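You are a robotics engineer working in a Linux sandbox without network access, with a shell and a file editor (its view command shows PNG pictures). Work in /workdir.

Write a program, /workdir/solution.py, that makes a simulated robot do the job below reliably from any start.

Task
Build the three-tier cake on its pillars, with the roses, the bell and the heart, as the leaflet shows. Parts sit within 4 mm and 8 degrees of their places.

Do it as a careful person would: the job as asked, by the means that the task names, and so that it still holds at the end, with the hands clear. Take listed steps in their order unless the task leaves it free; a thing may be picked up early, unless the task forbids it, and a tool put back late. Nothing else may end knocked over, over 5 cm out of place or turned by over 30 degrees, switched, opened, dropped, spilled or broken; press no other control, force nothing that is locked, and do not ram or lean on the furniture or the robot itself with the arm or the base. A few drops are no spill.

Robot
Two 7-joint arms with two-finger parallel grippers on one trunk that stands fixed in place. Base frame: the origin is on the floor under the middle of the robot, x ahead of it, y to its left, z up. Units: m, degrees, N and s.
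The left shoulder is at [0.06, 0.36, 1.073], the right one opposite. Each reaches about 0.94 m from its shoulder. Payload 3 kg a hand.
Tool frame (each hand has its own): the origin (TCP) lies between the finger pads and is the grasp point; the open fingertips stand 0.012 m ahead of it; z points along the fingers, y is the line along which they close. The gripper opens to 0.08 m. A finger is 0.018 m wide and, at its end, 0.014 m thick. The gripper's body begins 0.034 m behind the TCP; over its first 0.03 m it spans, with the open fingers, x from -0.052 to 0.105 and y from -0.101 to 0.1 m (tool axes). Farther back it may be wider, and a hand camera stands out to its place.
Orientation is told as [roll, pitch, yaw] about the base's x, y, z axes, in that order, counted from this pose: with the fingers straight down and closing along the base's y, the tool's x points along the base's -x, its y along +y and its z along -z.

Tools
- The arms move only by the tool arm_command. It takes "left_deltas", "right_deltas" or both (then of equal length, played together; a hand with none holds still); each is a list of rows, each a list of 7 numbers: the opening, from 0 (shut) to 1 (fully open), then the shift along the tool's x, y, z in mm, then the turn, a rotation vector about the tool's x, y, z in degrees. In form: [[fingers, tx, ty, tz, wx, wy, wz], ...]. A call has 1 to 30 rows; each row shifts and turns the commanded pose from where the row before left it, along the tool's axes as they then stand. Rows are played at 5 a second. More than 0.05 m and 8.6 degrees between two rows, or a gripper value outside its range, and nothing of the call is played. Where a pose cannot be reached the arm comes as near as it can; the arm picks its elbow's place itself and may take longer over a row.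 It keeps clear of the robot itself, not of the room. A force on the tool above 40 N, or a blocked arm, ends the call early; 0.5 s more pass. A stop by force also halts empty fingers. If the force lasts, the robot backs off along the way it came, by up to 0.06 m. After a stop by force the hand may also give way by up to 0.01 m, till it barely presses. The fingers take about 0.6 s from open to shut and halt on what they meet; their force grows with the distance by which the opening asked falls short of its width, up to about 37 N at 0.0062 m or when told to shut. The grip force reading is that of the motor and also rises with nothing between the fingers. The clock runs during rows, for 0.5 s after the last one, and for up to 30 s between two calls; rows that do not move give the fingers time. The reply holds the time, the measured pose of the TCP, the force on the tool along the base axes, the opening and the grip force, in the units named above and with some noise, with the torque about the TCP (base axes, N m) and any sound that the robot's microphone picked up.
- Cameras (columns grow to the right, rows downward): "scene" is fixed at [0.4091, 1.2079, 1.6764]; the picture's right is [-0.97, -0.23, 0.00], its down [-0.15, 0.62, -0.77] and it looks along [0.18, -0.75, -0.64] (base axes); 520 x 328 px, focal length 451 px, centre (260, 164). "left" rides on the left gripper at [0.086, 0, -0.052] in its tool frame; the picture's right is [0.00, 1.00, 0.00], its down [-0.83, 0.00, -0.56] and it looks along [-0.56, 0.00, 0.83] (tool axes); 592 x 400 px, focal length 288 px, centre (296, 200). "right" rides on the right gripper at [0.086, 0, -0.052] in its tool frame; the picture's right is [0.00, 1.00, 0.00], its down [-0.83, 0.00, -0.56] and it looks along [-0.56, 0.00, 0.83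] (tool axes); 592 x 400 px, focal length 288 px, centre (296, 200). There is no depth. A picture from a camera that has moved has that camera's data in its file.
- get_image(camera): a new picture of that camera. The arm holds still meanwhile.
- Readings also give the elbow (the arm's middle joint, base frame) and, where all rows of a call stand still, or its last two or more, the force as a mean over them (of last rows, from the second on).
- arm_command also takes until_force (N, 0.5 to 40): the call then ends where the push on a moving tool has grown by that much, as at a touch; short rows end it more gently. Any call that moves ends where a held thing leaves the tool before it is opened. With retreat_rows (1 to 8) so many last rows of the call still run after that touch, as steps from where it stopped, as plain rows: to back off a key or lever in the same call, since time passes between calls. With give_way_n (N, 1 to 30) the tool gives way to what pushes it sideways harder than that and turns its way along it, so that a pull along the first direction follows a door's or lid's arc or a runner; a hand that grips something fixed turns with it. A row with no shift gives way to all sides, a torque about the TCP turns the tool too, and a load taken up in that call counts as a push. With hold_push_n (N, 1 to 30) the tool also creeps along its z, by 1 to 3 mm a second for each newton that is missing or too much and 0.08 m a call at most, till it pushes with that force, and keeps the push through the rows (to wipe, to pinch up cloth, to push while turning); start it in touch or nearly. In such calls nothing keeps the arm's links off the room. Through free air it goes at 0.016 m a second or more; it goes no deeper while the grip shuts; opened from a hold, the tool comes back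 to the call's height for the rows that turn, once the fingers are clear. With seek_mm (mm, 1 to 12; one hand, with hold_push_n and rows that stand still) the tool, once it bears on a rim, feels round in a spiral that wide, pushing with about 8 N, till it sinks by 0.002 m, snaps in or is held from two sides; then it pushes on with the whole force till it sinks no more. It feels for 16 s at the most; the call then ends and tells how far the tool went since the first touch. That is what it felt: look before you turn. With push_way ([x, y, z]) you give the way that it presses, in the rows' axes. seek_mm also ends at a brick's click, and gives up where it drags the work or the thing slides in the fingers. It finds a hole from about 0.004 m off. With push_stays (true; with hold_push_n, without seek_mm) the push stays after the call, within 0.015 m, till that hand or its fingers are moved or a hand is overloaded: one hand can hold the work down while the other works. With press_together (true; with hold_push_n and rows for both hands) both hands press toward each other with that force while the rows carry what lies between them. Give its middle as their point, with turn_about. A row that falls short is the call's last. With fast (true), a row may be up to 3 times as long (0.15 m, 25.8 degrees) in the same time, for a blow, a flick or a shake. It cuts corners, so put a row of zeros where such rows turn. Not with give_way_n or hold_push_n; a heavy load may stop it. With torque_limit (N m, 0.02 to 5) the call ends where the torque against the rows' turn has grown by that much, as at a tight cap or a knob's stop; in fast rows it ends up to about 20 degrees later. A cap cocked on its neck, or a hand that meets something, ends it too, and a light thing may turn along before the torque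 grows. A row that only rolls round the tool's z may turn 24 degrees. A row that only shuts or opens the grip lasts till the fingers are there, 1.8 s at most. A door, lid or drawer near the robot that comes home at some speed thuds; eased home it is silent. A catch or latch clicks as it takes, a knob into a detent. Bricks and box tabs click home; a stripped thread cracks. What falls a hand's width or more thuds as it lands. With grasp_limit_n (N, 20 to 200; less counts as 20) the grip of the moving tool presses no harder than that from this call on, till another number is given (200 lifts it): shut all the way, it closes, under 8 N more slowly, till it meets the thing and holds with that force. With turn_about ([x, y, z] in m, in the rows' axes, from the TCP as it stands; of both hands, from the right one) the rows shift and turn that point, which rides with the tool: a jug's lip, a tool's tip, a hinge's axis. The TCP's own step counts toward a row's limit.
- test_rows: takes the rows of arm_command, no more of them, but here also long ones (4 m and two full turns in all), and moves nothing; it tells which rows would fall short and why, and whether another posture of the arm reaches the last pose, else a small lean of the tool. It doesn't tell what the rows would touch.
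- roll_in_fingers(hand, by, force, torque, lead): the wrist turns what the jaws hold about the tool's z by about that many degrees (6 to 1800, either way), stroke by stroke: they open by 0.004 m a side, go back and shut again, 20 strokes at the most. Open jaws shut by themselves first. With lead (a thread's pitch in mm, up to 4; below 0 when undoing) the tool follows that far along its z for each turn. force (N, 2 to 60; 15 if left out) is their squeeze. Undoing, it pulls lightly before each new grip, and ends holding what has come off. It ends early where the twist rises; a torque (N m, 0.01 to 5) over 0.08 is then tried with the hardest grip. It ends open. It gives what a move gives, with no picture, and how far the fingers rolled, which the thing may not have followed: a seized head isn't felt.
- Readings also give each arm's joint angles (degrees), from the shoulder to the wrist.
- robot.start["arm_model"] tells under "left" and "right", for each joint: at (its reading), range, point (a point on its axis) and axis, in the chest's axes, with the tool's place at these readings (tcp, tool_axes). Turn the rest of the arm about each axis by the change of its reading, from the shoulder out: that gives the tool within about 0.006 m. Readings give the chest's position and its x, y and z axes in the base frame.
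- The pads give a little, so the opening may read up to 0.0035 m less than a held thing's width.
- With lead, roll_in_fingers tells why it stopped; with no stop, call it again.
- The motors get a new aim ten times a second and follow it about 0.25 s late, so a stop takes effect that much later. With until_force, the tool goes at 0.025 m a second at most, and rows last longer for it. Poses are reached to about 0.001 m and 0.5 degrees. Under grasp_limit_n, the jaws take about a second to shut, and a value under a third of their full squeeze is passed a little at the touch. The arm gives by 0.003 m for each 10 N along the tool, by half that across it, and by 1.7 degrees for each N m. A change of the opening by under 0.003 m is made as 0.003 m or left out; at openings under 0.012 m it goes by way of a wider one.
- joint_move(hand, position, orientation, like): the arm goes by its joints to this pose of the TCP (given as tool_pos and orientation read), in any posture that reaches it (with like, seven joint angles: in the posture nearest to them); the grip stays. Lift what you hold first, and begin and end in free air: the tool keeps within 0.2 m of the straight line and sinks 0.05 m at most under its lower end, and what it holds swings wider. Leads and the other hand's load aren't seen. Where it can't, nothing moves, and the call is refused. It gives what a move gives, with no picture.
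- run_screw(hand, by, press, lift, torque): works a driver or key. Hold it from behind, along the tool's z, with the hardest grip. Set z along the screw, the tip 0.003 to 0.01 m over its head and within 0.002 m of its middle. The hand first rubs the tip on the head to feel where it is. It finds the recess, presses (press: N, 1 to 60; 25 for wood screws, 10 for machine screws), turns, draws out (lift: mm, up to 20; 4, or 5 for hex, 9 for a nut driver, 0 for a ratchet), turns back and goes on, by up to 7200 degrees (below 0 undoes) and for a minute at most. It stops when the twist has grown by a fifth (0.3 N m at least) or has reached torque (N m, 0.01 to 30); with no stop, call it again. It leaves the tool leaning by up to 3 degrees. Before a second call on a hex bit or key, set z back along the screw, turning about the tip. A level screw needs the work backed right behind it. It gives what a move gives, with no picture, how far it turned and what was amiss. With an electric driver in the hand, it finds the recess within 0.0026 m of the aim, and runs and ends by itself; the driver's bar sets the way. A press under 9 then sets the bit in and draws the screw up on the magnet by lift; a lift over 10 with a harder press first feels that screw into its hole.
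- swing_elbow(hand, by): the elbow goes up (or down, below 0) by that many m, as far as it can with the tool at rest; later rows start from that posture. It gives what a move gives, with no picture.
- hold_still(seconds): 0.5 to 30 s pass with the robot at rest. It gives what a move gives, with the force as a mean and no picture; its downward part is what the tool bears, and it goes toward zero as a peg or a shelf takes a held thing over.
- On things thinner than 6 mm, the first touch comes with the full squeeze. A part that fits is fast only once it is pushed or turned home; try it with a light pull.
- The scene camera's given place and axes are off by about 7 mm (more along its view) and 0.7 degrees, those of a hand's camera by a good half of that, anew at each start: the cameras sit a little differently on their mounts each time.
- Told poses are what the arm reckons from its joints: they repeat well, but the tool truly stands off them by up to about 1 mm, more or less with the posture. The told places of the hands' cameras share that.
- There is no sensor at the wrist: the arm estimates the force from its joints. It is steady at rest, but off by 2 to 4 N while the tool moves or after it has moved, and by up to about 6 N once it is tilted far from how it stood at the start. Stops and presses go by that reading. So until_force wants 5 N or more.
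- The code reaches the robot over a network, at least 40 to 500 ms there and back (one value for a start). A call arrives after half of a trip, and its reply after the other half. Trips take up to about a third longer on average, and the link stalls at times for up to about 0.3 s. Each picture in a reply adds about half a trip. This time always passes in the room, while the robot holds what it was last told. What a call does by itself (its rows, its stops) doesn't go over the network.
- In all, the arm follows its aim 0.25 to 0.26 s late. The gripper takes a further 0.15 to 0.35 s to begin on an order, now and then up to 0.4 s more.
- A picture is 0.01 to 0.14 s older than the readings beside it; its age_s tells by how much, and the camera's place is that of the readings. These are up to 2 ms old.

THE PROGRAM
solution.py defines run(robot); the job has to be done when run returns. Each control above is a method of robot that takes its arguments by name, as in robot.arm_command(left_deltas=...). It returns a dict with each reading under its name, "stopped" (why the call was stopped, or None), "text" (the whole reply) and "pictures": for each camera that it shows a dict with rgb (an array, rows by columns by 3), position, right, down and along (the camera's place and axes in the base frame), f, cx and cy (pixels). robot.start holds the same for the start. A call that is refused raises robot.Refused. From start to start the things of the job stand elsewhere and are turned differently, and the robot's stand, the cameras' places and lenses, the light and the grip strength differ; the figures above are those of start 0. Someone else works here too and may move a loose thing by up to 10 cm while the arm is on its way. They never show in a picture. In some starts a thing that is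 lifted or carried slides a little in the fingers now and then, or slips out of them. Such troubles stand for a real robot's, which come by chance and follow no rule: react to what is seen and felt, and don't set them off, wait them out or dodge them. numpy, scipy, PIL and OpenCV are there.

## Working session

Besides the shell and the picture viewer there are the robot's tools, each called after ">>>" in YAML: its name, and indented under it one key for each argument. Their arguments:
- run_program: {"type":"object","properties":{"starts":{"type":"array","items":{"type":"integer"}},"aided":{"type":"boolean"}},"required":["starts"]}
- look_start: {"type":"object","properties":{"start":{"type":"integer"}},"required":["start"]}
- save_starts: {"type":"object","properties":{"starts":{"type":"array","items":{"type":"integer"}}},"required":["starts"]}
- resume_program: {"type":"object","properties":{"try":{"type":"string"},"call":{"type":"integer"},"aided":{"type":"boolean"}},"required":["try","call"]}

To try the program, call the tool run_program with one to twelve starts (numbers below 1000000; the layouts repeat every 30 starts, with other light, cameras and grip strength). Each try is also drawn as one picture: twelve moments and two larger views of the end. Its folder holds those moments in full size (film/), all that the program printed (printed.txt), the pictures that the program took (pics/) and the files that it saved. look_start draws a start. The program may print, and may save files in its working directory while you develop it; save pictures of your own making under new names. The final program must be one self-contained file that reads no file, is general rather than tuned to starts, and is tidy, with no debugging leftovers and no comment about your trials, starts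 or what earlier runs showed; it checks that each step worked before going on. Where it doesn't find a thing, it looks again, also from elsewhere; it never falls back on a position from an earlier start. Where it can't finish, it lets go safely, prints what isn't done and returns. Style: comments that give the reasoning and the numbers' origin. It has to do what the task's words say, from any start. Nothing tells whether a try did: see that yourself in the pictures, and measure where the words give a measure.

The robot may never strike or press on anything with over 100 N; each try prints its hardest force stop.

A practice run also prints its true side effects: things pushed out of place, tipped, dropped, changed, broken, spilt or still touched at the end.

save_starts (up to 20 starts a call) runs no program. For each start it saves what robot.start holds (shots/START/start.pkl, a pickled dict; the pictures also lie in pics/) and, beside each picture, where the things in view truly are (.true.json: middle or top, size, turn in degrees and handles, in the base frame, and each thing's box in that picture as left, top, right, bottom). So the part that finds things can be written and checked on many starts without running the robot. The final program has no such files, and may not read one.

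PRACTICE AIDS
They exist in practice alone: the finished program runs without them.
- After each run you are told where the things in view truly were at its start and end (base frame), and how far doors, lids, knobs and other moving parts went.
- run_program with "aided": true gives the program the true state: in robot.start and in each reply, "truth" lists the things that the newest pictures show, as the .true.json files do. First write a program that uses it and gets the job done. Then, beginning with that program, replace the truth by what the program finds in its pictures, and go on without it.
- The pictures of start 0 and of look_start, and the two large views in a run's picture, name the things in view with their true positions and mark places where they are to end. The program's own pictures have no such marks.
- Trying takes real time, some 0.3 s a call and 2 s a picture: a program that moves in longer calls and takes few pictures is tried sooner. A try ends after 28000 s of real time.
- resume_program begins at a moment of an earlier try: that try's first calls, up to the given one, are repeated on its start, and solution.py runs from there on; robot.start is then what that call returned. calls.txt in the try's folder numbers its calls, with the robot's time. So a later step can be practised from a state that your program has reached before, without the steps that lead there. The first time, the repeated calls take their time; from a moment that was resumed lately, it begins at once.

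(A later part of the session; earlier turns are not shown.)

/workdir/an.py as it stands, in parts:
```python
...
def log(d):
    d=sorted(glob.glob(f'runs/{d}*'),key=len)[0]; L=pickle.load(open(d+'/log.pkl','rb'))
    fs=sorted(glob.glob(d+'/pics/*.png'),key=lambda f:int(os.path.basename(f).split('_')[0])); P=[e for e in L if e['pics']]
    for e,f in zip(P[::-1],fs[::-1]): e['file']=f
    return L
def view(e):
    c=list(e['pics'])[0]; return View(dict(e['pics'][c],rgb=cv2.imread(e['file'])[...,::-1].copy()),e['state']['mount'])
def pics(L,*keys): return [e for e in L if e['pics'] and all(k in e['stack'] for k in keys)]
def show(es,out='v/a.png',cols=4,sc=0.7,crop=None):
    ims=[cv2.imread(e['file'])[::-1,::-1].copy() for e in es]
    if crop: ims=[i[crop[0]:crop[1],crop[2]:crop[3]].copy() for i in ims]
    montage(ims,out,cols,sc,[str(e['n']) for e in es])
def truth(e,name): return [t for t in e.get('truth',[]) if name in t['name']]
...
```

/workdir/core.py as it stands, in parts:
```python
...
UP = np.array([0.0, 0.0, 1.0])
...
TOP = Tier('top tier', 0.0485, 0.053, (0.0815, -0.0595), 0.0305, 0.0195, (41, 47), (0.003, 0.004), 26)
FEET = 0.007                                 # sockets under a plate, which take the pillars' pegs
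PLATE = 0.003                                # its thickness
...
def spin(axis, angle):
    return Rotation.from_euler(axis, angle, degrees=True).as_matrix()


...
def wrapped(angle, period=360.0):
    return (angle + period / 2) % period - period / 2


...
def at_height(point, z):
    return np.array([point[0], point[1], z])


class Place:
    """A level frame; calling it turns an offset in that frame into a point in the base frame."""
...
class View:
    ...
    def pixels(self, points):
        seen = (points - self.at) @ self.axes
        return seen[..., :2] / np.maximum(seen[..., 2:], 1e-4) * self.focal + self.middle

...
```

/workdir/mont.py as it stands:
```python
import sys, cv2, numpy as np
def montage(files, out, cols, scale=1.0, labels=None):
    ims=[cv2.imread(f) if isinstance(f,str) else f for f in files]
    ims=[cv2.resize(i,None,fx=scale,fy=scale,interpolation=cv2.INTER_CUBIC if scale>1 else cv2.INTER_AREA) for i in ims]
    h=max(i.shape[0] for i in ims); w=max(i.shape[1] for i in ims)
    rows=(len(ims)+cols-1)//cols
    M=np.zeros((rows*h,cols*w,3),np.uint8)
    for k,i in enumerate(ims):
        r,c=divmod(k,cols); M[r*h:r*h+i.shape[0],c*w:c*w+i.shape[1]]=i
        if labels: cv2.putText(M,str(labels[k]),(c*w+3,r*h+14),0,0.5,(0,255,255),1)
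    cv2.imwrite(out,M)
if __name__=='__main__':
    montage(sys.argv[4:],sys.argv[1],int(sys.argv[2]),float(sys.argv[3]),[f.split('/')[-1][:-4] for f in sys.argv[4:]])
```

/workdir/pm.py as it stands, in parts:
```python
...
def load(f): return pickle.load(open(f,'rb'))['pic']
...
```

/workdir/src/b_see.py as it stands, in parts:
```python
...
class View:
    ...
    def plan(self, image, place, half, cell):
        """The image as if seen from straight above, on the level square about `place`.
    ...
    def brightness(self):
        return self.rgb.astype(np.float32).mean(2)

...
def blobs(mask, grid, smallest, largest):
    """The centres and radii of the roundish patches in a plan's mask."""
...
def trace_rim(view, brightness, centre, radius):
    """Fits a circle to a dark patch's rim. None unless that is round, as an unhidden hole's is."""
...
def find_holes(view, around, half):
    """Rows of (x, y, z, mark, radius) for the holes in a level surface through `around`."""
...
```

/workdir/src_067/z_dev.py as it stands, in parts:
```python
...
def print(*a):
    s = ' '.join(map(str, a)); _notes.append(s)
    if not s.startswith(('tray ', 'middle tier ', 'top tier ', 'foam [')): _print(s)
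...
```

```bash
cd /workdir; cat runs/069_start132/notes.txt | cut -c1-300; python3 - <<'E'
from an import *
import sys,core; sys.modules['solution']=core
L=log('069_start132')
print(L[-1]['state']['cake'],L[-1]['state']['hole_radius'])
for e in L[-50:]:
    if e['call']=='get_image': print(e['n'],'img',e['stack'][1:4]); continue
    c=e.get('cradle'); h=c[0] if c else None
    print(e['n'],e['stack'][:2],np.round(e['left_tool_pos'],4),np.round(e['right_tool_pos'],4),np.round(e['left_force']).astype(int),np.round(e['right_force']).astype(int),(e.get('stopped') or '')[:50], h and (np.round(h[0],4),round(h[1],1)))
show(pics(L,'set_top_tier','sight_tier'),cols=4,sc=0.68)
E
```

```text
centre middle tier [[-1.2, -1.7], [-1.0, -1.2], [-0.7, 0.1], [-0.8, -0.4]]
Stopped: the top tier is not where it should be. Not done: the top tier, the heart, putting the tray back, putting the foam back, taking the hand away
(array([0.7242, 0.2262, 0.8937]), 3.8499904821744133) 0.002871097605176895
417 img ['locate', 'locate_tray', 'move_tray']
418 ['move', 'travel'] [0.7003 0.2244 1.0541] [ 0.3508 -0.4492  1.1002] [-2  2  0] [-1  1  0]  None
419 img ['locate', 'check_cake', 'set_tier']
420 ['move', 'travel'] [0.5989 0.3545 0.8853] [ 0.3508 -0.4495  1.1   ] [0 1 1] [-2  0 -1]  None
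421 img ['locate', 'locate_top', 'locate_on_tray']
422 ['move', 'travel'] [0.6583 0.4351 1.0003] [ 0.3509 -0.4494  1.1   ] [ 0 -2  0] [0 1 1]  (array([0.5849, 0.3709, 0.8475]), -46.2)
423 ['swing', 'reach_for'] [0.6578 0.4339 0.8959] [ 0.351  -0.4494  1.1   ] [-1  1  0] [-2 -1  0]  (array([0.5849, 0.3709, 0.8475]), -46.2)
424 ['move', 'reach_for'] [0.6577 0.4343 0.8963] [ 0.3991 -0.0999  1.0491] [-1  0  0] [ 0 -2  0]  (array([0.5849, 0.3709, 0.8475]), -46.2)
425 ['swing', 'reach_for'] [0.658  0.4344 0.8964] [0.4958 0.3459 0.9022] [0 0 0] [-2  0 -2]  (array([0.5849, 0.3709, 0.8475]), -46.2)
426 img ['sight_top_hole', 'sight_tier', 'is_still_there']
427 ['go', 'take_up'] [0.658  0.4345 0.8148] [0.4958 0.3459 0.8201] [-2  0  1] [-1  1  1]  (array([0.5849, 0.3709, 0.8475]), -46.2)
428 ['go', 'take_up'] [0.6269 0.4076 0.7782] [0.5324 0.3554 0.7797] [-1 -1  3] [-2  1 -2]  (array([0.5849, 0.3709, 0.7655]), -46.2)
429 img ['sight_top_hole', 'sight_tier', 'take_up']
430 ['go', 'take_up'] [0.6122 0.3937 0.7613] [0.5477 0.3596 0.7616] [0 0 2] [-2  0 -1]  (array([0.5849, 0.3709, 0.7655]), -46.2)
431 ['go', 'take_up'] [0.6094 0.3909 0.7617] [0.5519 0.3603 0.761 ] [0 1 0] [-1  1  0]  (array([0.5845, 0.3695, 0.7655]), -46.2)
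432 ['trim', 'go'] [0.609  0.3909 0.7617] [0.5521 0.3602 0.7613] [ 2 -1  0] [ 0  0 -2]  (array([0.5845, 0.3695, 0.7655]), np.float64(-46.2))
433 img ['sight_top_hole', 'sight_tier', 'take_up']
434 ['go', 'take_up'] [0.6087 0.3912 0.7721] [0.5524 0.3601 0.7719] [ 1  0 -2] [-1  0 -1]  (array([0.5845, 0.3695, 0.7655]), -46.2)
435 img ['sight_top_hole', 'sight_tier', 'take_up']
436 ['go', 'take_up'] [0.608  0.3903 0.7835] [0.5539 0.3606 0.7831] [-2  1  1] [0 0 0]  (array([0.5845, 0.3695, 0.7765]), -46.2)
437 ['trim', 'go'] [0.6083 0.3903 0.7835] [0.5545 0.3612 0.7836] [-1  0  0] [ 1  0 -2]  (array([0.5845, 0.3695, 0.7875]), np.float64(-46.2))
438 ['go', 'take_up'] [0.6053 0.3881 0.7833] [0.5561 0.3613 0.7833] [-2  1  1] [ 0 -1 -2]  (array([0.5845, 0.3695, 0.7875]), -46.2)
439 ['go', 'take_up'] [0.6047 0.387  0.8334] [0.5592 0.362  0.8342] [-2  0  0] [ 0 -1 -1]  (array([0.5845, 0.3695, 0.7875]), -46.2)
440 ['trim', 'go'] [0.6048 0.3871 0.8334] [0.5591 0.3621 0.8324] [-2  0  0] [-1 -2  0]  (array([0.5845, 0.3695, 0.8375]), np.float64(-46.2))
441 img ['sight_top_hole', 'sight_tier', 'take_up']
442 img ['sight_top_hole', 'take_up', 'set_tier']
443 ['go', 'set_tier'] [0.6051 0.3876 0.9567] [0.5599 0.3614 0.9555] [ 0 -1  1] [-2  0 -1]  (array([0.5845, 0.3695, 0.8375]), -46.2)
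444 ['trim', 'go'] [0.6044 0.3867 0.9565] [0.5592 0.3616 0.9564] [0 0 2] [-1 -2 -1]  (array([0.5845, 0.3695, 0.9604]), np.float64(-46.2))
445 ['go', 'set_tier'] [0.665  0.3214 0.9563] [0.634  0.2794 0.9559] [-1  0  0] [-2  0 -1]  (array([0.5845, 0.3695, 0.9604]), -46.2)
446 ['trim', 'go'] [0.6655 0.3226 0.9564] [0.6343 0.2802 0.9565] [-2  0  0] [-2  0  0]  (array([0.6544, 0.2979, 0.9604]), np.float64(-21.2))
447 ['go', 'set_tier'] [0.7241 0.2536 0.9571] [0.7125 0.2016 0.9555] [-2  1  4] [-2 -1  0]  (array([0.6544, 0.2979, 0.9604]), np.float64(-21.2))
448 ['trim', 'go'] [0.7238 0.2527 0.957 ] [0.7131 0.2011 0.9562] [-1  1  4] [-2 -1 -1]  (array([0.7242, 0.2262, 0.9604]), np.float64(3.8))
449 ['go', 'set_down'] [0.7235 0.2529 0.9302] [0.713  0.2017 0.9294] [-1 -1  2] [ 0 -2  0]  (array([0.7242, 0.2262, 0.9604]), 3.8)
450 img ['sight_top_hole', 'sight_tier', 'set_down']
451 ['go', 'set_down'] [0.7274 0.2508 0.9298] [0.7172 0.1993 0.9293] [-1 -1  1] [ 0 -2 -2]  (array([0.7242, 0.2262, 0.9334]), 3.8)
452 img ['sight_top_hole', 'sight_tier', 'set_down']
453 ['go', 'set_down'] [0.727  0.2509 0.9259] [0.717  0.1998 0.9262] [-2 -1  2] [ 0 -3  0]  (array([0.728 , 0.2242, 0.9334]), 3.8)
454 ['go', 'set_down'] [0.7271 0.2514 0.9202] [0.7169 0.1997 0.9261] [-2  0  3] [ 0 -2  1]  (array([0.728 , 0.2242, 0.9334]), 3.8)
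455 ['go', 'set_down'] [0.7273 0.2599 0.9203] [0.7104 0.1852 0.9254] [-2 -2  1] [-1  0  0]  (array([0.728 , 0.2242, 0.9334]), 3.8)
456 img ['sight_top_hole', 'sight_tier', 'set_down']
457 ['go', 'abandon'] [0.7265 0.2949 0.9384] [0.6959 0.1516 0.9434] [0 1 1] [-1 -1 -2]  (array([0.728 , 0.2242, 0.9334]), 3.8)
458 ['move', 'shift'] [0.7266 0.2956 0.9378] [0.6483 0.0456 0.9997] [1 0 2] [ 0 -1  0]  (array([0.728 , 0.2242, 0.9334]), 3.8)
459 ['withdraw', 'set_tier'] [0.7265 0.2954 0.938 ] [0.6482 0.044  1.0595] [1 1 1] [ 0 -2  0]  (array([0.728 , 0.2242, 0.9334]), 3.8)
460 ['swing', 'withdraw'] [0.7264 0.2956 0.938 ] [ 0.3996 -0.0994  1.0507] [0 0 2] [-2  2  1]  (array([0.728 , 0.2242, 0.9334]), 3.8)
461 ['move', 'withdraw'] [0.7263 0.2956 0.9379] [ 0.3497 -0.4501  1.0993] [0 0 2] [-1 -1 -2]  (array([0.728 , 0.2242, 0.9334]), 3.8)
462 ['move', 'withdraw'] [0.6768 0.2953 0.9787] [ 0.35   -0.4504  1.0995] [0 0 0] [-2  0 -2]  (array([0.728 , 0.2242, 0.9334]), 3.8)
463 ['park', 'withdraw'] [0.4796 0.3005 1.099 ] [ 0.3506 -0.4506  1.0994] [1 0 1] [-1  0 -1]  (array([0.728 , 0.2242, 0.9334]), 3.8)
464 ['swing', 'park'] [0.4794 0.2996 1.1004] [ 0.3504 -0.4505  1.0995] [0 1 1] [-1  1 -1]  (array([0.728 , 0.2242, 0.9334]), 3.8)
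465 ['park', 'give_up'] [0.4807 0.3    1.0994] [ 0.3504 -0.4506  1.0995] [0 1 1] [-1  1 -1]  None
466 ['swing', 'park'] [0.4798 0.3007 1.1006] [ 0.3504 -0.4506  1.0995] [0 2 1] [-1  1 -1]  None
```

View /workdir/v/a.png

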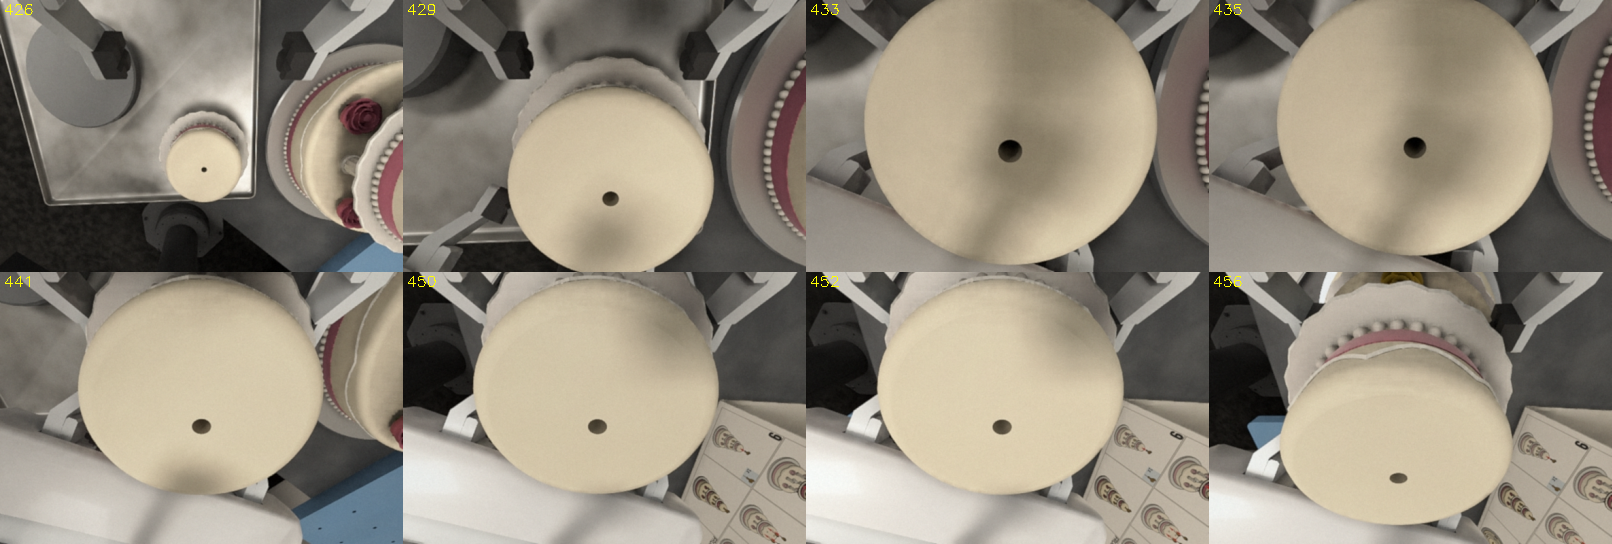

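```bash
cd /workdir; sed -n '/^def find_holes/,/^def have_moved/p' src/b_see.py | head -90; sed -n '/^class Cradle/,/^def plan_foam_drag/p' src/c_move.py; sed -n 40,72p src/a_base.py
```

```text
def find_holes(view, around, half):
    """Rows of (x, y, z, mark, radius) for the holes in a level surface through `around`."""
    brightness = view.brightness()
    plan, grid = view.plan(brightness, Place(around, 0), half, 0.0006)
    # Closing over 17 mm fills the holes but keeps the soft, wide shadows of the hand.
    ground = cv2.morphologyEx(cv2.GaussianBlur(plan, (0, 0), 1), cv2.MORPH_CLOSE, np.ones((29, 29)))
    holes = []
    for centre, radius in blobs((plan < 0.7 * ground) & (ground > 45), grid, 0.0015, 0.008):
        rim = trace_rim(view, brightness, centre, radius)
        if rim and 0.002 < rim[1] < 0.007:
            holes.append((*rim[0], SMALL if rim[1] < 0.0042 else LARGE, rim[1]))
    return np.array(holes).reshape(-1, 5)


def find_roses(view, around, half):
    """Rows like those of find_holes for the heads of roses whose tips are at the height of `around`."""
    roses = []
    for mark, part in ((PINK, LARGE_ROSE), (YELLOW, SMALL_ROSE)):
        plan, grid = view.plan(view.colour(mark), Place(around + UP * ROSE_MIDDLE[mark], 0), half, 0.0008)
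        solid = cv2.morphologyEx((plan > 0.5).astype(np.uint8), cv2.MORPH_CLOSE, np.ones((5, 5)))
        for centre, radius in blobs(solid, grid, 0.42 * part.width, 0.68 * part.width):
            if view.shows(Place(centre, 0).points(radius * np.r_[np.eye(2), -np.eye(2)]), 0).all():
                roses.append((*centre, mark, radius))
    return np.array(roses).reshape(-1, 5)


Match = namedtuple('Match', 'place seen known error')


def matches(marks, pattern, z, slack):
    """Every way to lay the pattern on two or more of the marks, those with the most marks first."""
    seen, known = marks[:, 0] + 1j * marks[:, 1], pattern[:, 0] + 1j * pattern[:, 1]
    alike = marks[:, 3, None] == pattern[:, 2]
    spans = known[None] - known[:, None]
    found = {}
    for i, j in combinations(range(len(seen)), 2):
        span = seen[j] - seen[i]
        fitting = np.outer(alike[i], alike[j]) & (abs(abs(spans) - abs(span)) < slack) & (spans != 0)
        for a, b in np.argwhere(fitting):
            laid = (known - (known[a] + known[b]) / 2) * np.exp(1j * np.angle(span / spans[a, b]))
            pairs = np.argwhere(alike & (abs(laid + (seen[i] + seen[j]) / 2 - seen[:, None]) < slack))
            found[pairs.tobytes()] = pairs.T
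    result = []
    for which, whose in found.values():
        p, q = seen[which], known[whose]
        turn = np.exp(1j * np.angle(np.vdot(q - q.mean(), p - p.mean())))
        centre = p.mean() - turn * q.mean()
        place = Place([centre.real, centre.imag, z], np.angle(turn, deg=True))
        result.append(Match(place, marks[which, :3], pattern[whose], np.std(centre + turn * q - p)))
    return sorted(result, key=lambda match: (-len(match.seen), match.error))


def match_tier(view, pattern, near, half, least, roses=False, doubt=0.0):
    """The tier's marks in a view; its height may be off by `doubt`. The marks repeat every
    90 degrees: takes the turn nearest to that of `near`."""
    marks = find_holes(view, near.at, half)
    if roses:
        marks = np.vstack([marks, find_roses(view, near.at - UP * LARGE_ROSE.depth, half)])
    found = []
    for rise in np.arange(-doubt, doubt + 0.001, 0.006):
        raised = np.c_[view.to_level(marks[:, :3], marks[:, 2:3] + rise), marks[:, 3:]]
        for match in matches(raised, pattern, near.at[2] + rise, 0.004):
            match.place.yaw = near.yaw + wrapped(match.place.yaw - near.yaw)
            if len(match.seen) >= least and abs(match.place.yaw - near.yaw) <= 45:
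                found.append(match)
    # Two marks fit in more than one way; then the nearest place is the right one.
    return min(found, key=lambda match: (-len(match.seen), match.error + 0.01 * flat(match.place.at - near.at)),
               default=None)


def tier_in_space(view, match):
    """The place of a tier's top and its upward axis, from the perspective of its holes alone."""
    pixels = view.pixels(match.seen)

    def misfit(guess):
        axes = Rotation.from_euler('zxy', guess[3:], degrees=True).as_matrix()
        points = guess[:3] / 1000 + match.known[:, :2] @ axes[:, :2].T
        return np.r_[(view.pixels(points) - pixels).ravel(), 0.03 * guess[4:]]    # near level

    fit = least_squares(misfit, np.r_[match.place.at * 1000, match.place.yaw, 0, 0]).x
    return Place(fit[:3] / 1000, fit[3]), Rotation.from_euler('zxy', fit[3:], degrees=True).apply(UP)


def calibrate(sightings, bottom):
    """The camera's mount and the bottom tier's place that explain the holes in all views best."""
    def misfit(guess):
        place = Place(guess[7:10], np.degrees(guess[10]))
        errors = [(View(view.picture, guess[:7]).pixels(place.points(match.known))
                   - view.pixels(match.seen)).ravel() for view, match in sightings]
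        # A hand's camera is told to sit within about 4 mm and 0.4 degrees; 0.4 px is the noise.
class Cradle:
    """The open fingers of both hands under a tier's plate.

    The fingers must slant, or the hands would strike the tray. A plate whose rim lies on such
    slopes creeps off them, so they go in further, until its flat underside lies on the back corners
    of the four pads. That level stretch is 7.5 mm long. The rows follow on from the poses last asked
    for, since a correction within one row would jog the tier.
    """
    CORNER = np.array([0.009, 0, -0.0065])    # of a pad, 18.5 mm long, in the tool's frame
    SNUG = 0.006

    def __init__(self, hands, tier, turns, hold):
        self.hands, self.tier, self.turns, self.hold = hands, tier, turns, hold
        self.aims = self.poses(hold)

    def feet(self):
        return Place(self.hold.at, self.hold.yaw)

    def low_pitch(self):
        """The hands' pitch just over the riser: a little flatter, which parts their cameras."""
        return np.maximum(self.tier.carrying, np.subtract(self.tier.pitch, 8))

    def depth(self):
        """How far the fingertips reach below the plate."""
        return -(spin('y', self.tier.carrying) @ [0.012 - self.CORNER[2], 0, -0.018])[2]

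    def poses(self, hold):
        rim = np.sqrt(self.tier.plate ** 2 - (FULL_OPENING / 2) ** 2)
        poses = []
        for turn, pitch, inside, rise in zip(self.turns, hold.pitch, hold.inside, hold.rise):
            axes = slanted(hold.yaw + turn, pitch)
            corner = hold.at + (FEET + rise) * UP - (rim - inside) * heading(hold.yaw + turn)
            poses.append((corner - axes @ self.CORNER - hold.back * axes[:, 2], axes))
        return poses

    def send(self, left, right):
        """Plays rows for both hands. Returns why they were stopped, or None."""
        reply = self.hands[0].robot.arm_command(left_deltas=left, right_deltas=right)
        for hand in self.hands:
            hand.read(reply)
        return reply['stopped']

    def play(self, holds):
        """Plays one row for each hold. A tier that is set down ends a call early; then the rest follows."""
        for _ in range(4):
            steps = [self.poses(hold) for hold in holds]
            stopped = self.send(*(hand.rows([pair[i] for pair in steps], 1, 180, self.aims[i])
                                  for i, hand in enumerate(self.hands)))
            arrived = all(hand.is_at(pose) for hand, pose in zip(self.hands, steps[-1]))
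            if arrived and not stopped:
                self.aims, self.hold = steps[-1], holds[-1]
                return
            row = np.argmin([np.linalg.norm(pair[0][0] - self.hands[0].at) for pair in steps])
            holds = holds[row if stopped else max(row - 2, 0):]    # or else a row was out of reach
            self.aims, self.hold = [(hand.at, hand.axes) for hand in self.hands], holds[0]
            if not stopped or max(np.linalg.norm(hand.force) for hand in self.hands) > 20:
                break
        if not arrived:
            raise Trouble(f'the hands did not follow with the {self.tier.name} ({stopped})')

    def trim(self):
        """Eases both hands onto their aims. An arm lags by up to 1 mm, and what it falls short by in an
        awkward posture stays lost. With the hands 3 mm too far apart, the top tier can slide off the pads."""
        self.send(*(hand.rows([(hand.at + share * (aim[0] - hand.at), hand.axes) for share in (0.15, 0.5, 0.85, 1)], 1)
                    for hand, aim in zip(self.hands, self.aims)))

    def go(self, step, trim=False, **changes):
        """Changes the hold. Each call gathers and loses speed softly; its longest row is `step`."""
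        start, goal = self.hold, self.hold._replace(**changes)
        length = max(np.linalg.norm(there[0] - here[0] - 0.2 * share * (there[1] - here[1])[:, 2])
                     for there, here in zip(self.poses(goal), self.poses(start)) for share in (0, 1))
        count = int(np.pi / 2 * length / step) + 2    # the way of the fingers, or of the wrists
        calls = -(-count // 30)
        for call in range(calls):
            shares = (call + (1 - np.cos(np.linspace(0, np.pi, -(-count // calls) + 1)[1:])) / 2) / calls
            self.play([Hold(*(a + share * np.subtract(b, a) for a, b in zip(start, goal))) for share in shares])
            if trim:
                self.trim()
        self.hold = goal


def hand_points(opening):
    """Points at most 8 mm apart all through a hand, in its frame. The fingers flare toward the palm."""
    boxes = list(HAND_BOXES)
    for way in (1, -1):
        for thickness, span in ((0.014, (-0.008, 0.012)), (0.02, (-0.02, -0.008)), (0.026, (-0.034, -0.02))):
            boxes.append(((-0.009, 0.009), (way * opening / 2, way * (opening / 2 + thickness)), span))
    grids = [np.meshgrid(*(np.linspace(*span, int(np.ptp(span) / 0.008) + 2) for span in box)) for box in boxes]
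    return np.vstack([np.stack(grid, -1).reshape(-1, 3) for grid in grids])


def can_hand_over(stem):
    """Whether the other hand gets at a stem that points this way in the tool's frame. It must stand
    out between the fingers, and not too far back toward the block or, on its side, the camera."""
    return abs(stem[1]) < 0.3 and (-0.25 if stem[0] > 0 else -0.5) < stem[2] < 0.7


def clear_poses(point, offset, bearing, opening, blocks):
    """Poses of the left hand, turned and leaning in many ways, that bring the spot `offset` of its frame
    over the point. Each is raised till it is 1.5 mm clear of the blocks, and comes with that rise."""
    hand = hand_points(opening)
    for yaw, lean in product(wrapped(bearing + np.arange(0, 360, 15)), range(-50, 41, 10)):
        axes = upright(yaw, lean)
        at = point - axes @ offset
        if yaw < 120 and reach(at - WRIST * axes[:, 2]) < UPRIGHT_REACH:
            body = at + hand @ axes.T
            rise = max(0, np.max(relief(blocks, body, 0.004) + 0.0015 - body[:, 2]))
            yield at + rise * UP, axes, rise


# How a lying part is taken up: the hand's pose, the part's width there, and whether the other hand
# can take it over from that grip.
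Pick = namedtuple('Pick', 'at axes width handy')


def plan_pick(part, fallen, blocks, missed):
    """The best way to take up a lying part, by its head or else by its stem, that is unlike the picks
    that have missed it; or None. Of a part that is seen only faintly, just the head's place is sure."""
    heights, radii = OUTLINE[part.name].T
    bearing, plain = np.degrees(np.arctan2(fallen.stem[1], fallen.stem[0])), fallen.score > PLAIN
    best = (np.inf, None)
    for by_head, height, width in ((True, heights[4], 2 * radii.max()), (False, heights[0], 2 * radii[0])):
        point = fallen.head + (heights[4] - height) * fallen.stem
        for at, axes, rise in clear_poses(point, [0, 0, 0.002], bearing, width + 0.012, blocks):
            stem = axes.T @ fallen.stem
            handy = by_head and plain and can_hand_over(stem)
            # The pads end 10 mm past the point. The more crosswise the stem lies in the hand, the
            # nearer to level it can be laid down.
            grips = rise < 0.0085 and (abs(stem[1]) < 0.75 if plain else by_head)
            tried = any(flat(pick.at - at) < 0.015 and np.linalg.norm(pick.axes - axes) < 0.6 for pick in missed)
            cost = 3 * (not handy) + 0.5 * (not by_head) + 3 * abs(stem[1]) + 3 * stem[2] ** 2 \
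                + axes[2, 0] ** 2 + 100 * rise
            if grips and not tried and cost < best[0]:
                best = (cost, Pick(at, axes, width, handy))
    return best[1]


def plan_foam_drag(foam, cake, edge):

# ---- The kit ----
SMALL, LARGE, PINK, YELLOW = range(4)        # marks in a picture: 6 mm hole, 11 mm hole, roses


def hole_pattern(pillar, rose, colour, middle):
    """Rows of (x, y, mark) on a tier's top: the holes, far ones first, and the roses in them."""
    holes = [(x * pillar, y * pillar, LARGE) for x in (1, -1) for y in (1, -1)]
    holes += [(x * rose, y * rose, SMALL) for x, y in ((1, 0), (0, 1), (0, -1), (-1, 0))]
    return np.array(holes + [(*hole[:2], colour) for hole in holes[4:]] + [(0, 0, SMALL)] * middle)


BOTTOM_HOLES = hole_pattern(0.036, 0.072, PINK, True)
MIDDLE_HOLES = hole_pattern(0.0235, 0.0475, YELLOW, False)
TOP_HOLES = np.array([(0, 0, SMALL)])
BOTTOM_HEIGHT = 0.0665                       # from the table to the icing on top
BOTTOM_RADIUS = 0.097
BOARD_HEIGHT = 0.006
BOARD_RADIUS = 0.12                          # the board under the bottom tier

# An upper tier: its height from feet to top, its plate's radius, where it stands on the tray, how
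# far its feet stand over the tier below, and the room between its plate and the roses down there.
# Then, for the left and the right hand: their pitch and how far their pads go in under the rim at
# the riser, which stops the fingertips, and their pitch while carrying.
Tier = namedtuple('Tier', 'name height plate on_tray storey room pitch inside carrying')
MIDDLE = Tier('middle tier', 0.0525, 0.078, (-0.0532, 0.0408), 0.0352, 0.0208, (40, 40), (0.005, 0.005), 40)
TOP = Tier('top tier', 0.0485, 0.053, (0.0815, -0.0595), 0.0305, 0.0195, (41, 47), (0.003, 0.004), 26)
FEET = 0.007                                 # sockets under a plate, which take the pillars' pegs
PLATE = 0.003                                # its thickness
LEDGE = 0.016                                # by which it is wider than its cake
PEG = 0.0062
RISER = 0.028                                # a tier's feet over the table while it is on the tray
TRAY_HALF = np.array([0.1496, 0.1345])
```

```bash
cd /workdir; sed -n '/^def trace_rim/,/^def find_holes/p' src/b_see.py; python3 - <<'E'
from an import *
import sys,core; sys.modules['solution']=core
L=log('069_start132')
e=[e for e in L if e['n']==456][0]; v=view(e)
at=np.array([0.7242,0.2262,0.8937+0.0305+0.0485])
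print(find_holes(v,at,0.025),find_holes(v,at,0.04))
b=v.brightness(); plan,grid=v.plan(b,Place(at,0),0.025,0.0006)
ground = cv2.morphologyEx(cv2.GaussianBlur(plan, (0, 0), 1), cv2.MORPH_CLOSE, np.ones((29, 29)))
print((plan/ground).min(),list(blobs((plan < 0.7 * ground) & (ground > 45), grid, 0.0005, 0.008)))
for c,r in blobs((plan < 0.7 * ground) & (ground > 45), grid, 0.0005, 0.008): print(trace_rim(v,b,c,r))
ims=[cv2.resize(np.clip(plan,0,255).astype(np.uint8),None,fx=6,fy=6),cv2.resize(((plan<0.7*ground)*255).astype(np.uint8),None,fx=6,fy=6)]
cv2.imwrite('v/a.png',np.hstack(ims))
# the first correction over the pegs, in all logged runs
for d in sorted(glob.glob('runs/06[689]*/log.pkl')):
    L=pickle.load(open(d,'rb'))
    es=[e for e in L if 'set_top_tier' in e['stack'] and 'set_down' in e['stack'] and e['call']=='arm_command']
    if not es: continue
    h0=es[1]['cradle'][0]; h1=es[-1]['cradle'][0]; c=es[0]['state']['cake']
    off=spin('z',-c[1])@(h1[0]-c[0])*1000
    print(d[5:-8],len(es),round(c[1]),off[:2].round(1),end=' | ')
E
```

```text
def trace_rim(view, brightness, centre, radius):
    """Fits a circle to a dark patch's rim. None unless that is round, as an unhidden hole's is."""
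    angles = np.radians(np.arange(0, 360, 12))
    spokes = np.c_[np.cos(angles), np.sin(angles), 0 * angles]
    pixel = np.linalg.norm(centre - view.at) / view.focal
    terms = np.c_[spokes[:, :2], np.ones(len(spokes))]
    for _ in range(3):
        band = 0.0007 + 2 * pixel
        radii = np.linspace(max(radius - band, 0.3 * radius), radius + band, 40)
        rise = np.diff(view.sample(brightness, centre + spokes[:, None] * radii[:, None]), axis=1)
        weight = np.maximum(rise, 0) ** 2 + 1e-9
        rim = weight @ (radii[1:] + radii[:-1]) / 2 / weight.sum(1)
        fit = np.linalg.lstsq(terms, rim, rcond=None)[0]
        centre, radius = centre + [fit[0], fit[1], 0], fit[2]
    if np.std(terms @ fit - rim) < 0.0001 + 0.25 * pixel and view.shows(centre + spokes * radius).all():
        return centre, radius
    return None


def find_holes(view, around, half):
[] []
0.3256777 [(array([0.7223, 0.2126, 0.9727]), np.float64(0.0030466237511581123))]
None
066_start102 5 3 [-1.9  0.3] | 066_start14 5 -2 [-1.5  1.5] | 066_start3 5 2 [-1.1 -1.2] | 066_start36 5 -9 [-0.1 -1.3] | 066_start48 4 3 [0. 0.] | 066_start52 5 1 [-0.7 -3.6] | 066_start57 6 1 [-2.3 -1.3] | 066_start86 5 -5 [-0.9 -1.1] | 066_start88 5 -9 [-1.7  0.3] | 066_start92 5 -5 [-2.9 -0.5] | 066_start95 7 -6 [-1.8 -1.7] | 066_start99 5 1 [-1.6 -0.2] | 068_start120 5 2 [-1.  -2.2] | 068_start121 5 -9 [-0.5 -0.7] | 068_start123 6 2 [ 0.5 -1.4] | 068_start124 5 6 [ 1.7 -2.5] | 068_start125 7 -7 [-0.6  1. ] | 068_start126 5 -8 [ 0.5 -1. ] | 068_start127 6 -10 [-0.4 -1.9] | 068_start128 5 3 [-2.3 -1.6] | 068_start129 5 0 [-1.4 -1.5] | 068_start130 5 13 [-1.3 -4.9] | 068_start131 5 5 [-0.2 -3. ] | 069_start122 5 -5 [-2.2 -0.9] | 069_start125 5 -6 [-0.5  2.4] | 069_start126 5 -9 [ 0.3 -0.7] | 069_start132 5 4 [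 3.6 -2.2] | 069_start133 6 -6 [-3.1 -2.4] | 069_start134 5 -2 [-1.1 -0.3] | 069_start135 5 -9 [-1.3 -1.1] | 069_start136 6 6 [-2.2 -1.9] | 069_start137 5 -14 [-0.3 -2.4] | 069_start138 7 3 [-0.4 -1.8] | 069_start139 5 13 [-2.3 -0.9] | 069_start140 5 -2 [-0.9 -0.8] | 
```

View /workdir/v/a.png

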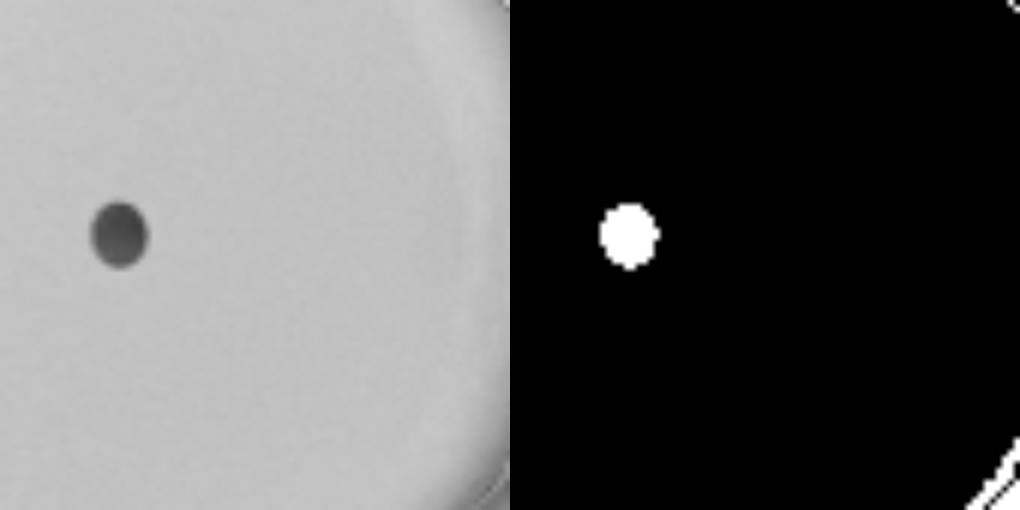

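```bash
cd /workdir; cat > t78.py <<'E'
from an import *
import sys,core; sys.modules['solution']=core
def hover(d):
    L=log(d); out=[]
    for i,e in enumerate(L):
        if e['pics'] and 'set_top_tier' in e['stack'] and 'set_down' in e['stack']: out.append(e)
    return L,out
def polar(v,centre,yaw,r0=0.03,r1=0.06):
    a=np.radians(yaw+np.arange(0,180,0.2)); r=np.arange(r0,r1,0.0002)
    P=centre+r[:,None,None]*np.stack([np.cos(a),np.sin(a),0*a],-1)
    px=np.clip(v.pixels(P),-10,1e4).astype(np.float32)
    return cv2.remap(v.picture['rgb'][...,::-1].copy(),px[...,0],px[...,1],cv2.INTER_LINEAR)
if __name__=='__main__':
    ims=[];raw=[]
    for d in ['069_start132','069_start133','066_start52','066_start14','068_start130','069_start139']:
        L,es=hover(d); e=es[-2]; v=view(e); h=e['cradle'][0]
        hole=find_holes(v,h[0]+UP*TOP.height,0.025)[0]
        c=at_height(hole[:3],h[0][2]+FEET+PLATE)
        ims.append(polar(v,c,h[1])); raw.append(cv2.imread(e['file'])[::-1,::-1][:150])
    cv2.imwrite('v/a.png',np.hstack([np.vstack(ims),np.vstack(raw)]))
E
python3 t78.py
```

```text
(no output)
```

View /workdir/v/a.png

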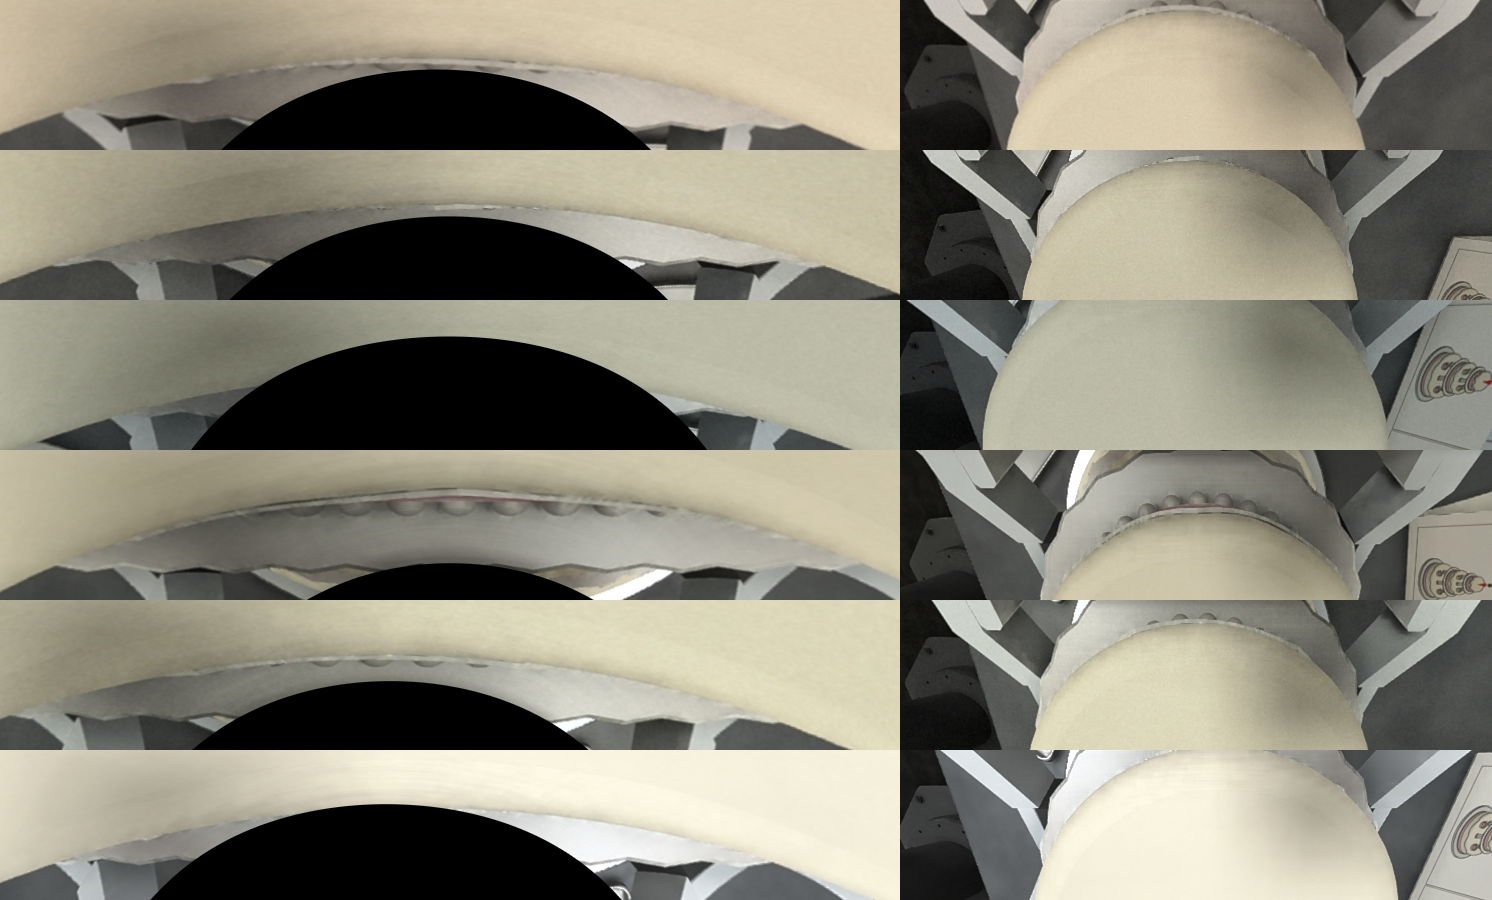

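```bash
cd /workdir; cat > t79.py <<'E'
from an import *
import sys,core; sys.modules['solution']=core
for d in sorted(glob.glob(sys.argv[1]+'/log.pkl')):
    L=log(d[5:-8]); o=''
    es=[e for e in L if e['pics'] and 'set_top_tier' in e['stack'] and 'cradle' in e and ('take_up' in e['stack'] or 'set_down' in e['stack'])]
    tu=[e for e in es if 'take_up' in e['stack']]; sd=[e for e in es if 'set_down' in e['stack']]
    if not sd: continue
    turns=None
    for e in (tu[-4],tu[-3],tu[-2],sd[0]):
        h=e['cradle'][0]; v=view(e); a=e['cradle'][1]
        z=max(h[0][2],0.7675) 
        holes=find_holes(v,at_height(h[0],z+TOP.height),0.025)
        # frame: x along the bisector away from the near gap, y from right hand to left hand
        u=a[0][0]-a[1][0]; yaw=np.degrees(np.arctan2(u[1],u[0]))-90
        p=spin('z',-yaw)@(holes[0,:3]-h[0])*1000
        o+=f' [{p[0]:5.1f}{p[1]:5.1f}]'
        t=truth(e,'top cake')
        if t and e is not tu[-4] and e is not tu[-3]: o+=f" y{wrapped(t[0]['yaw']-h[1]):.0f} t{t[0]['tilt']:.0f}"
    print(d[5:-8].ljust(13),len(tu),o)
E
python3 t79.py 'runs/06[689]*'
```

```text
066_start102  5  [  0.3 -0.4] [  0.0 -0.6] [  1.6  0.1] y-91 t0 [  1.9  0.2] y-90 t1
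066_start14   5  [  0.6  0.2] [  0.3  0.3] [  0.4  0.2] y-88 t0 [  1.8 -1.1] y-88 t1
066_start3    5  [  0.4 -0.8] [  0.2 -0.9] [  1.5  0.6] y-90 t0 [  0.8  1.4] y-89 t0
066_start36   5  [ -1.1 -1.5] [ -0.6 -1.6] [ -0.1  0.8] y-91 t1 [ -0.2  1.3] y-91 t1
066_start48   5  [ -0.2 -0.5] [ -0.5 -0.7] [  0.5  0.3] y-93 t1 [  0.1  0.2] y-93 t0
066_start52   5  [ -0.5 -0.4] [ -0.8 -0.8] [  0.6  1.0] y-91 t1 [ -0.1  3.6] y-92 t0
066_start57   5  [  0.5  0.0] [  0.4 -0.1] [  0.8  1.3] y-91 t0 [  1.5  1.0] y-93 t0
066_start86   5  [  0.5 -0.3] [  1.0 -0.6] [  0.4  0.9] y-91 t1 [  0.6  1.2] y-90 t0
066_start88   5  [ -0.0 -0.6] [  0.9 -0.7] [  1.5  0.6] y-90 t0 [  1.7  0.0] y-86 t0
066_start92   5  [  0.9 -0.1] [  1.2  0.2] [  1.5  0.1] y-88 t1 [  2.7  1.2] y-87 t0
066_start95   5  [ -0.0  2.4] [ -0.2  2.1] [  0.3  3.0] y-93 t0 [  1.2  1.7] y-94 t0
066_start99   5  [  0.7 -0.8] [  0.5  0.1] [  1.2  0.9] y-91 t1 [  1.6  0.5] y-90 t1
068_start120  5  [ -0.0 -0.4] [  0.1 -0.5] [  0.9  2.7] [  0.4  2.4]
068_start121  5  [ -0.4 -1.5] [ -0.8 -1.4] [  0.4  1.1] [  0.4  0.8]
068_start123  5  [ -0.9 -0.7] [ -1.6 -0.5] [ -0.8 -0.1] [ -0.4  0.6]
068_start124  5  [  0.5  0.0] [  1.0  0.0] [  2.4  0.8] [ -2.3  1.9]
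068_start125  5  [  0.4 -0.7] [  1.1 -1.2] [  1.6 -2.3] [  0.9 -1.2]
068_start126  5  [ -1.1 -0.5] [ -1.1  0.0] [ -0.5 -0.1] [ -0.7  0.9]
068_start127  5  [ -0.4  0.6] [ -1.2  0.3] [  0.1  2.3] [  0.2  1.2]
068_start128  5  [  0.1 -0.8] [ -0.3 -1.0] [  1.2  0.3] [  1.8  2.1]
068_start129  5  [ -0.0 -0.6] [  0.1 -0.1] [  0.9  0.5] [  1.0  1.8]
068_start130  5  [  0.8  0.3] [ -0.3  1.4] [ -1.5  4.1] [ -0.8  5.0]
068_start131  5  [ -1.0 -0.6] [ -0.9 -0.5] [ -0.1 -0.3] [ -0.6  2.9]
069_start122  5  [  0.5 -0.1] [  0.8 -0.6] [  2.1  2.2] [  1.9  1.3]
069_start125  5  [ -0.1 -0.6] [  0.9 -1.3] [  0.6 -2.1] [  1.0 -2.3]
069_start126  5  [ -0.0 -0.7] [  0.0 -0.4] [ -0.6 -0.8] [ -0.4  0.6]
069_start132  5  [ -0.8 -0.7] [ -0.9 -0.1] [ -1.9  2.2] [ -4.1  1.2]
069_start133  5  [  0.3 -0.3] [  0.7  0.6] [  1.4  2.3] [  1.7  3.2]
069_start134  5  [  0.5 -0.3] [  1.1 -0.6] [  1.8  1.1] [  1.0  0.5]
069_start135  5  [ -0.5 -0.5] [ -0.3 -0.6] [  0.6 -1.4] [  1.0  1.3]
069_start136  5  [  0.1 -0.6] [  0.2 -0.6] [  0.9  0.9] [  1.7  1.7]
069_start137  5  [  0.2 -0.8] [  0.5  0.4] [  0.1  0.3] [ -0.2  2.4]
069_start138  5  [ -0.6 -1.4] [ -0.7 -2.7] [ -0.1 -0.4] [  0.1  2.1]
069_start139  5  [ -0.5  0.3] [ -0.5  1.2] [  0.5  2.1] [  1.7  1.8]
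069_start140  5  [  0.2  0.0] [  0.3 -0.3] [  1.0  0.6] [  0.7  0.9]
```

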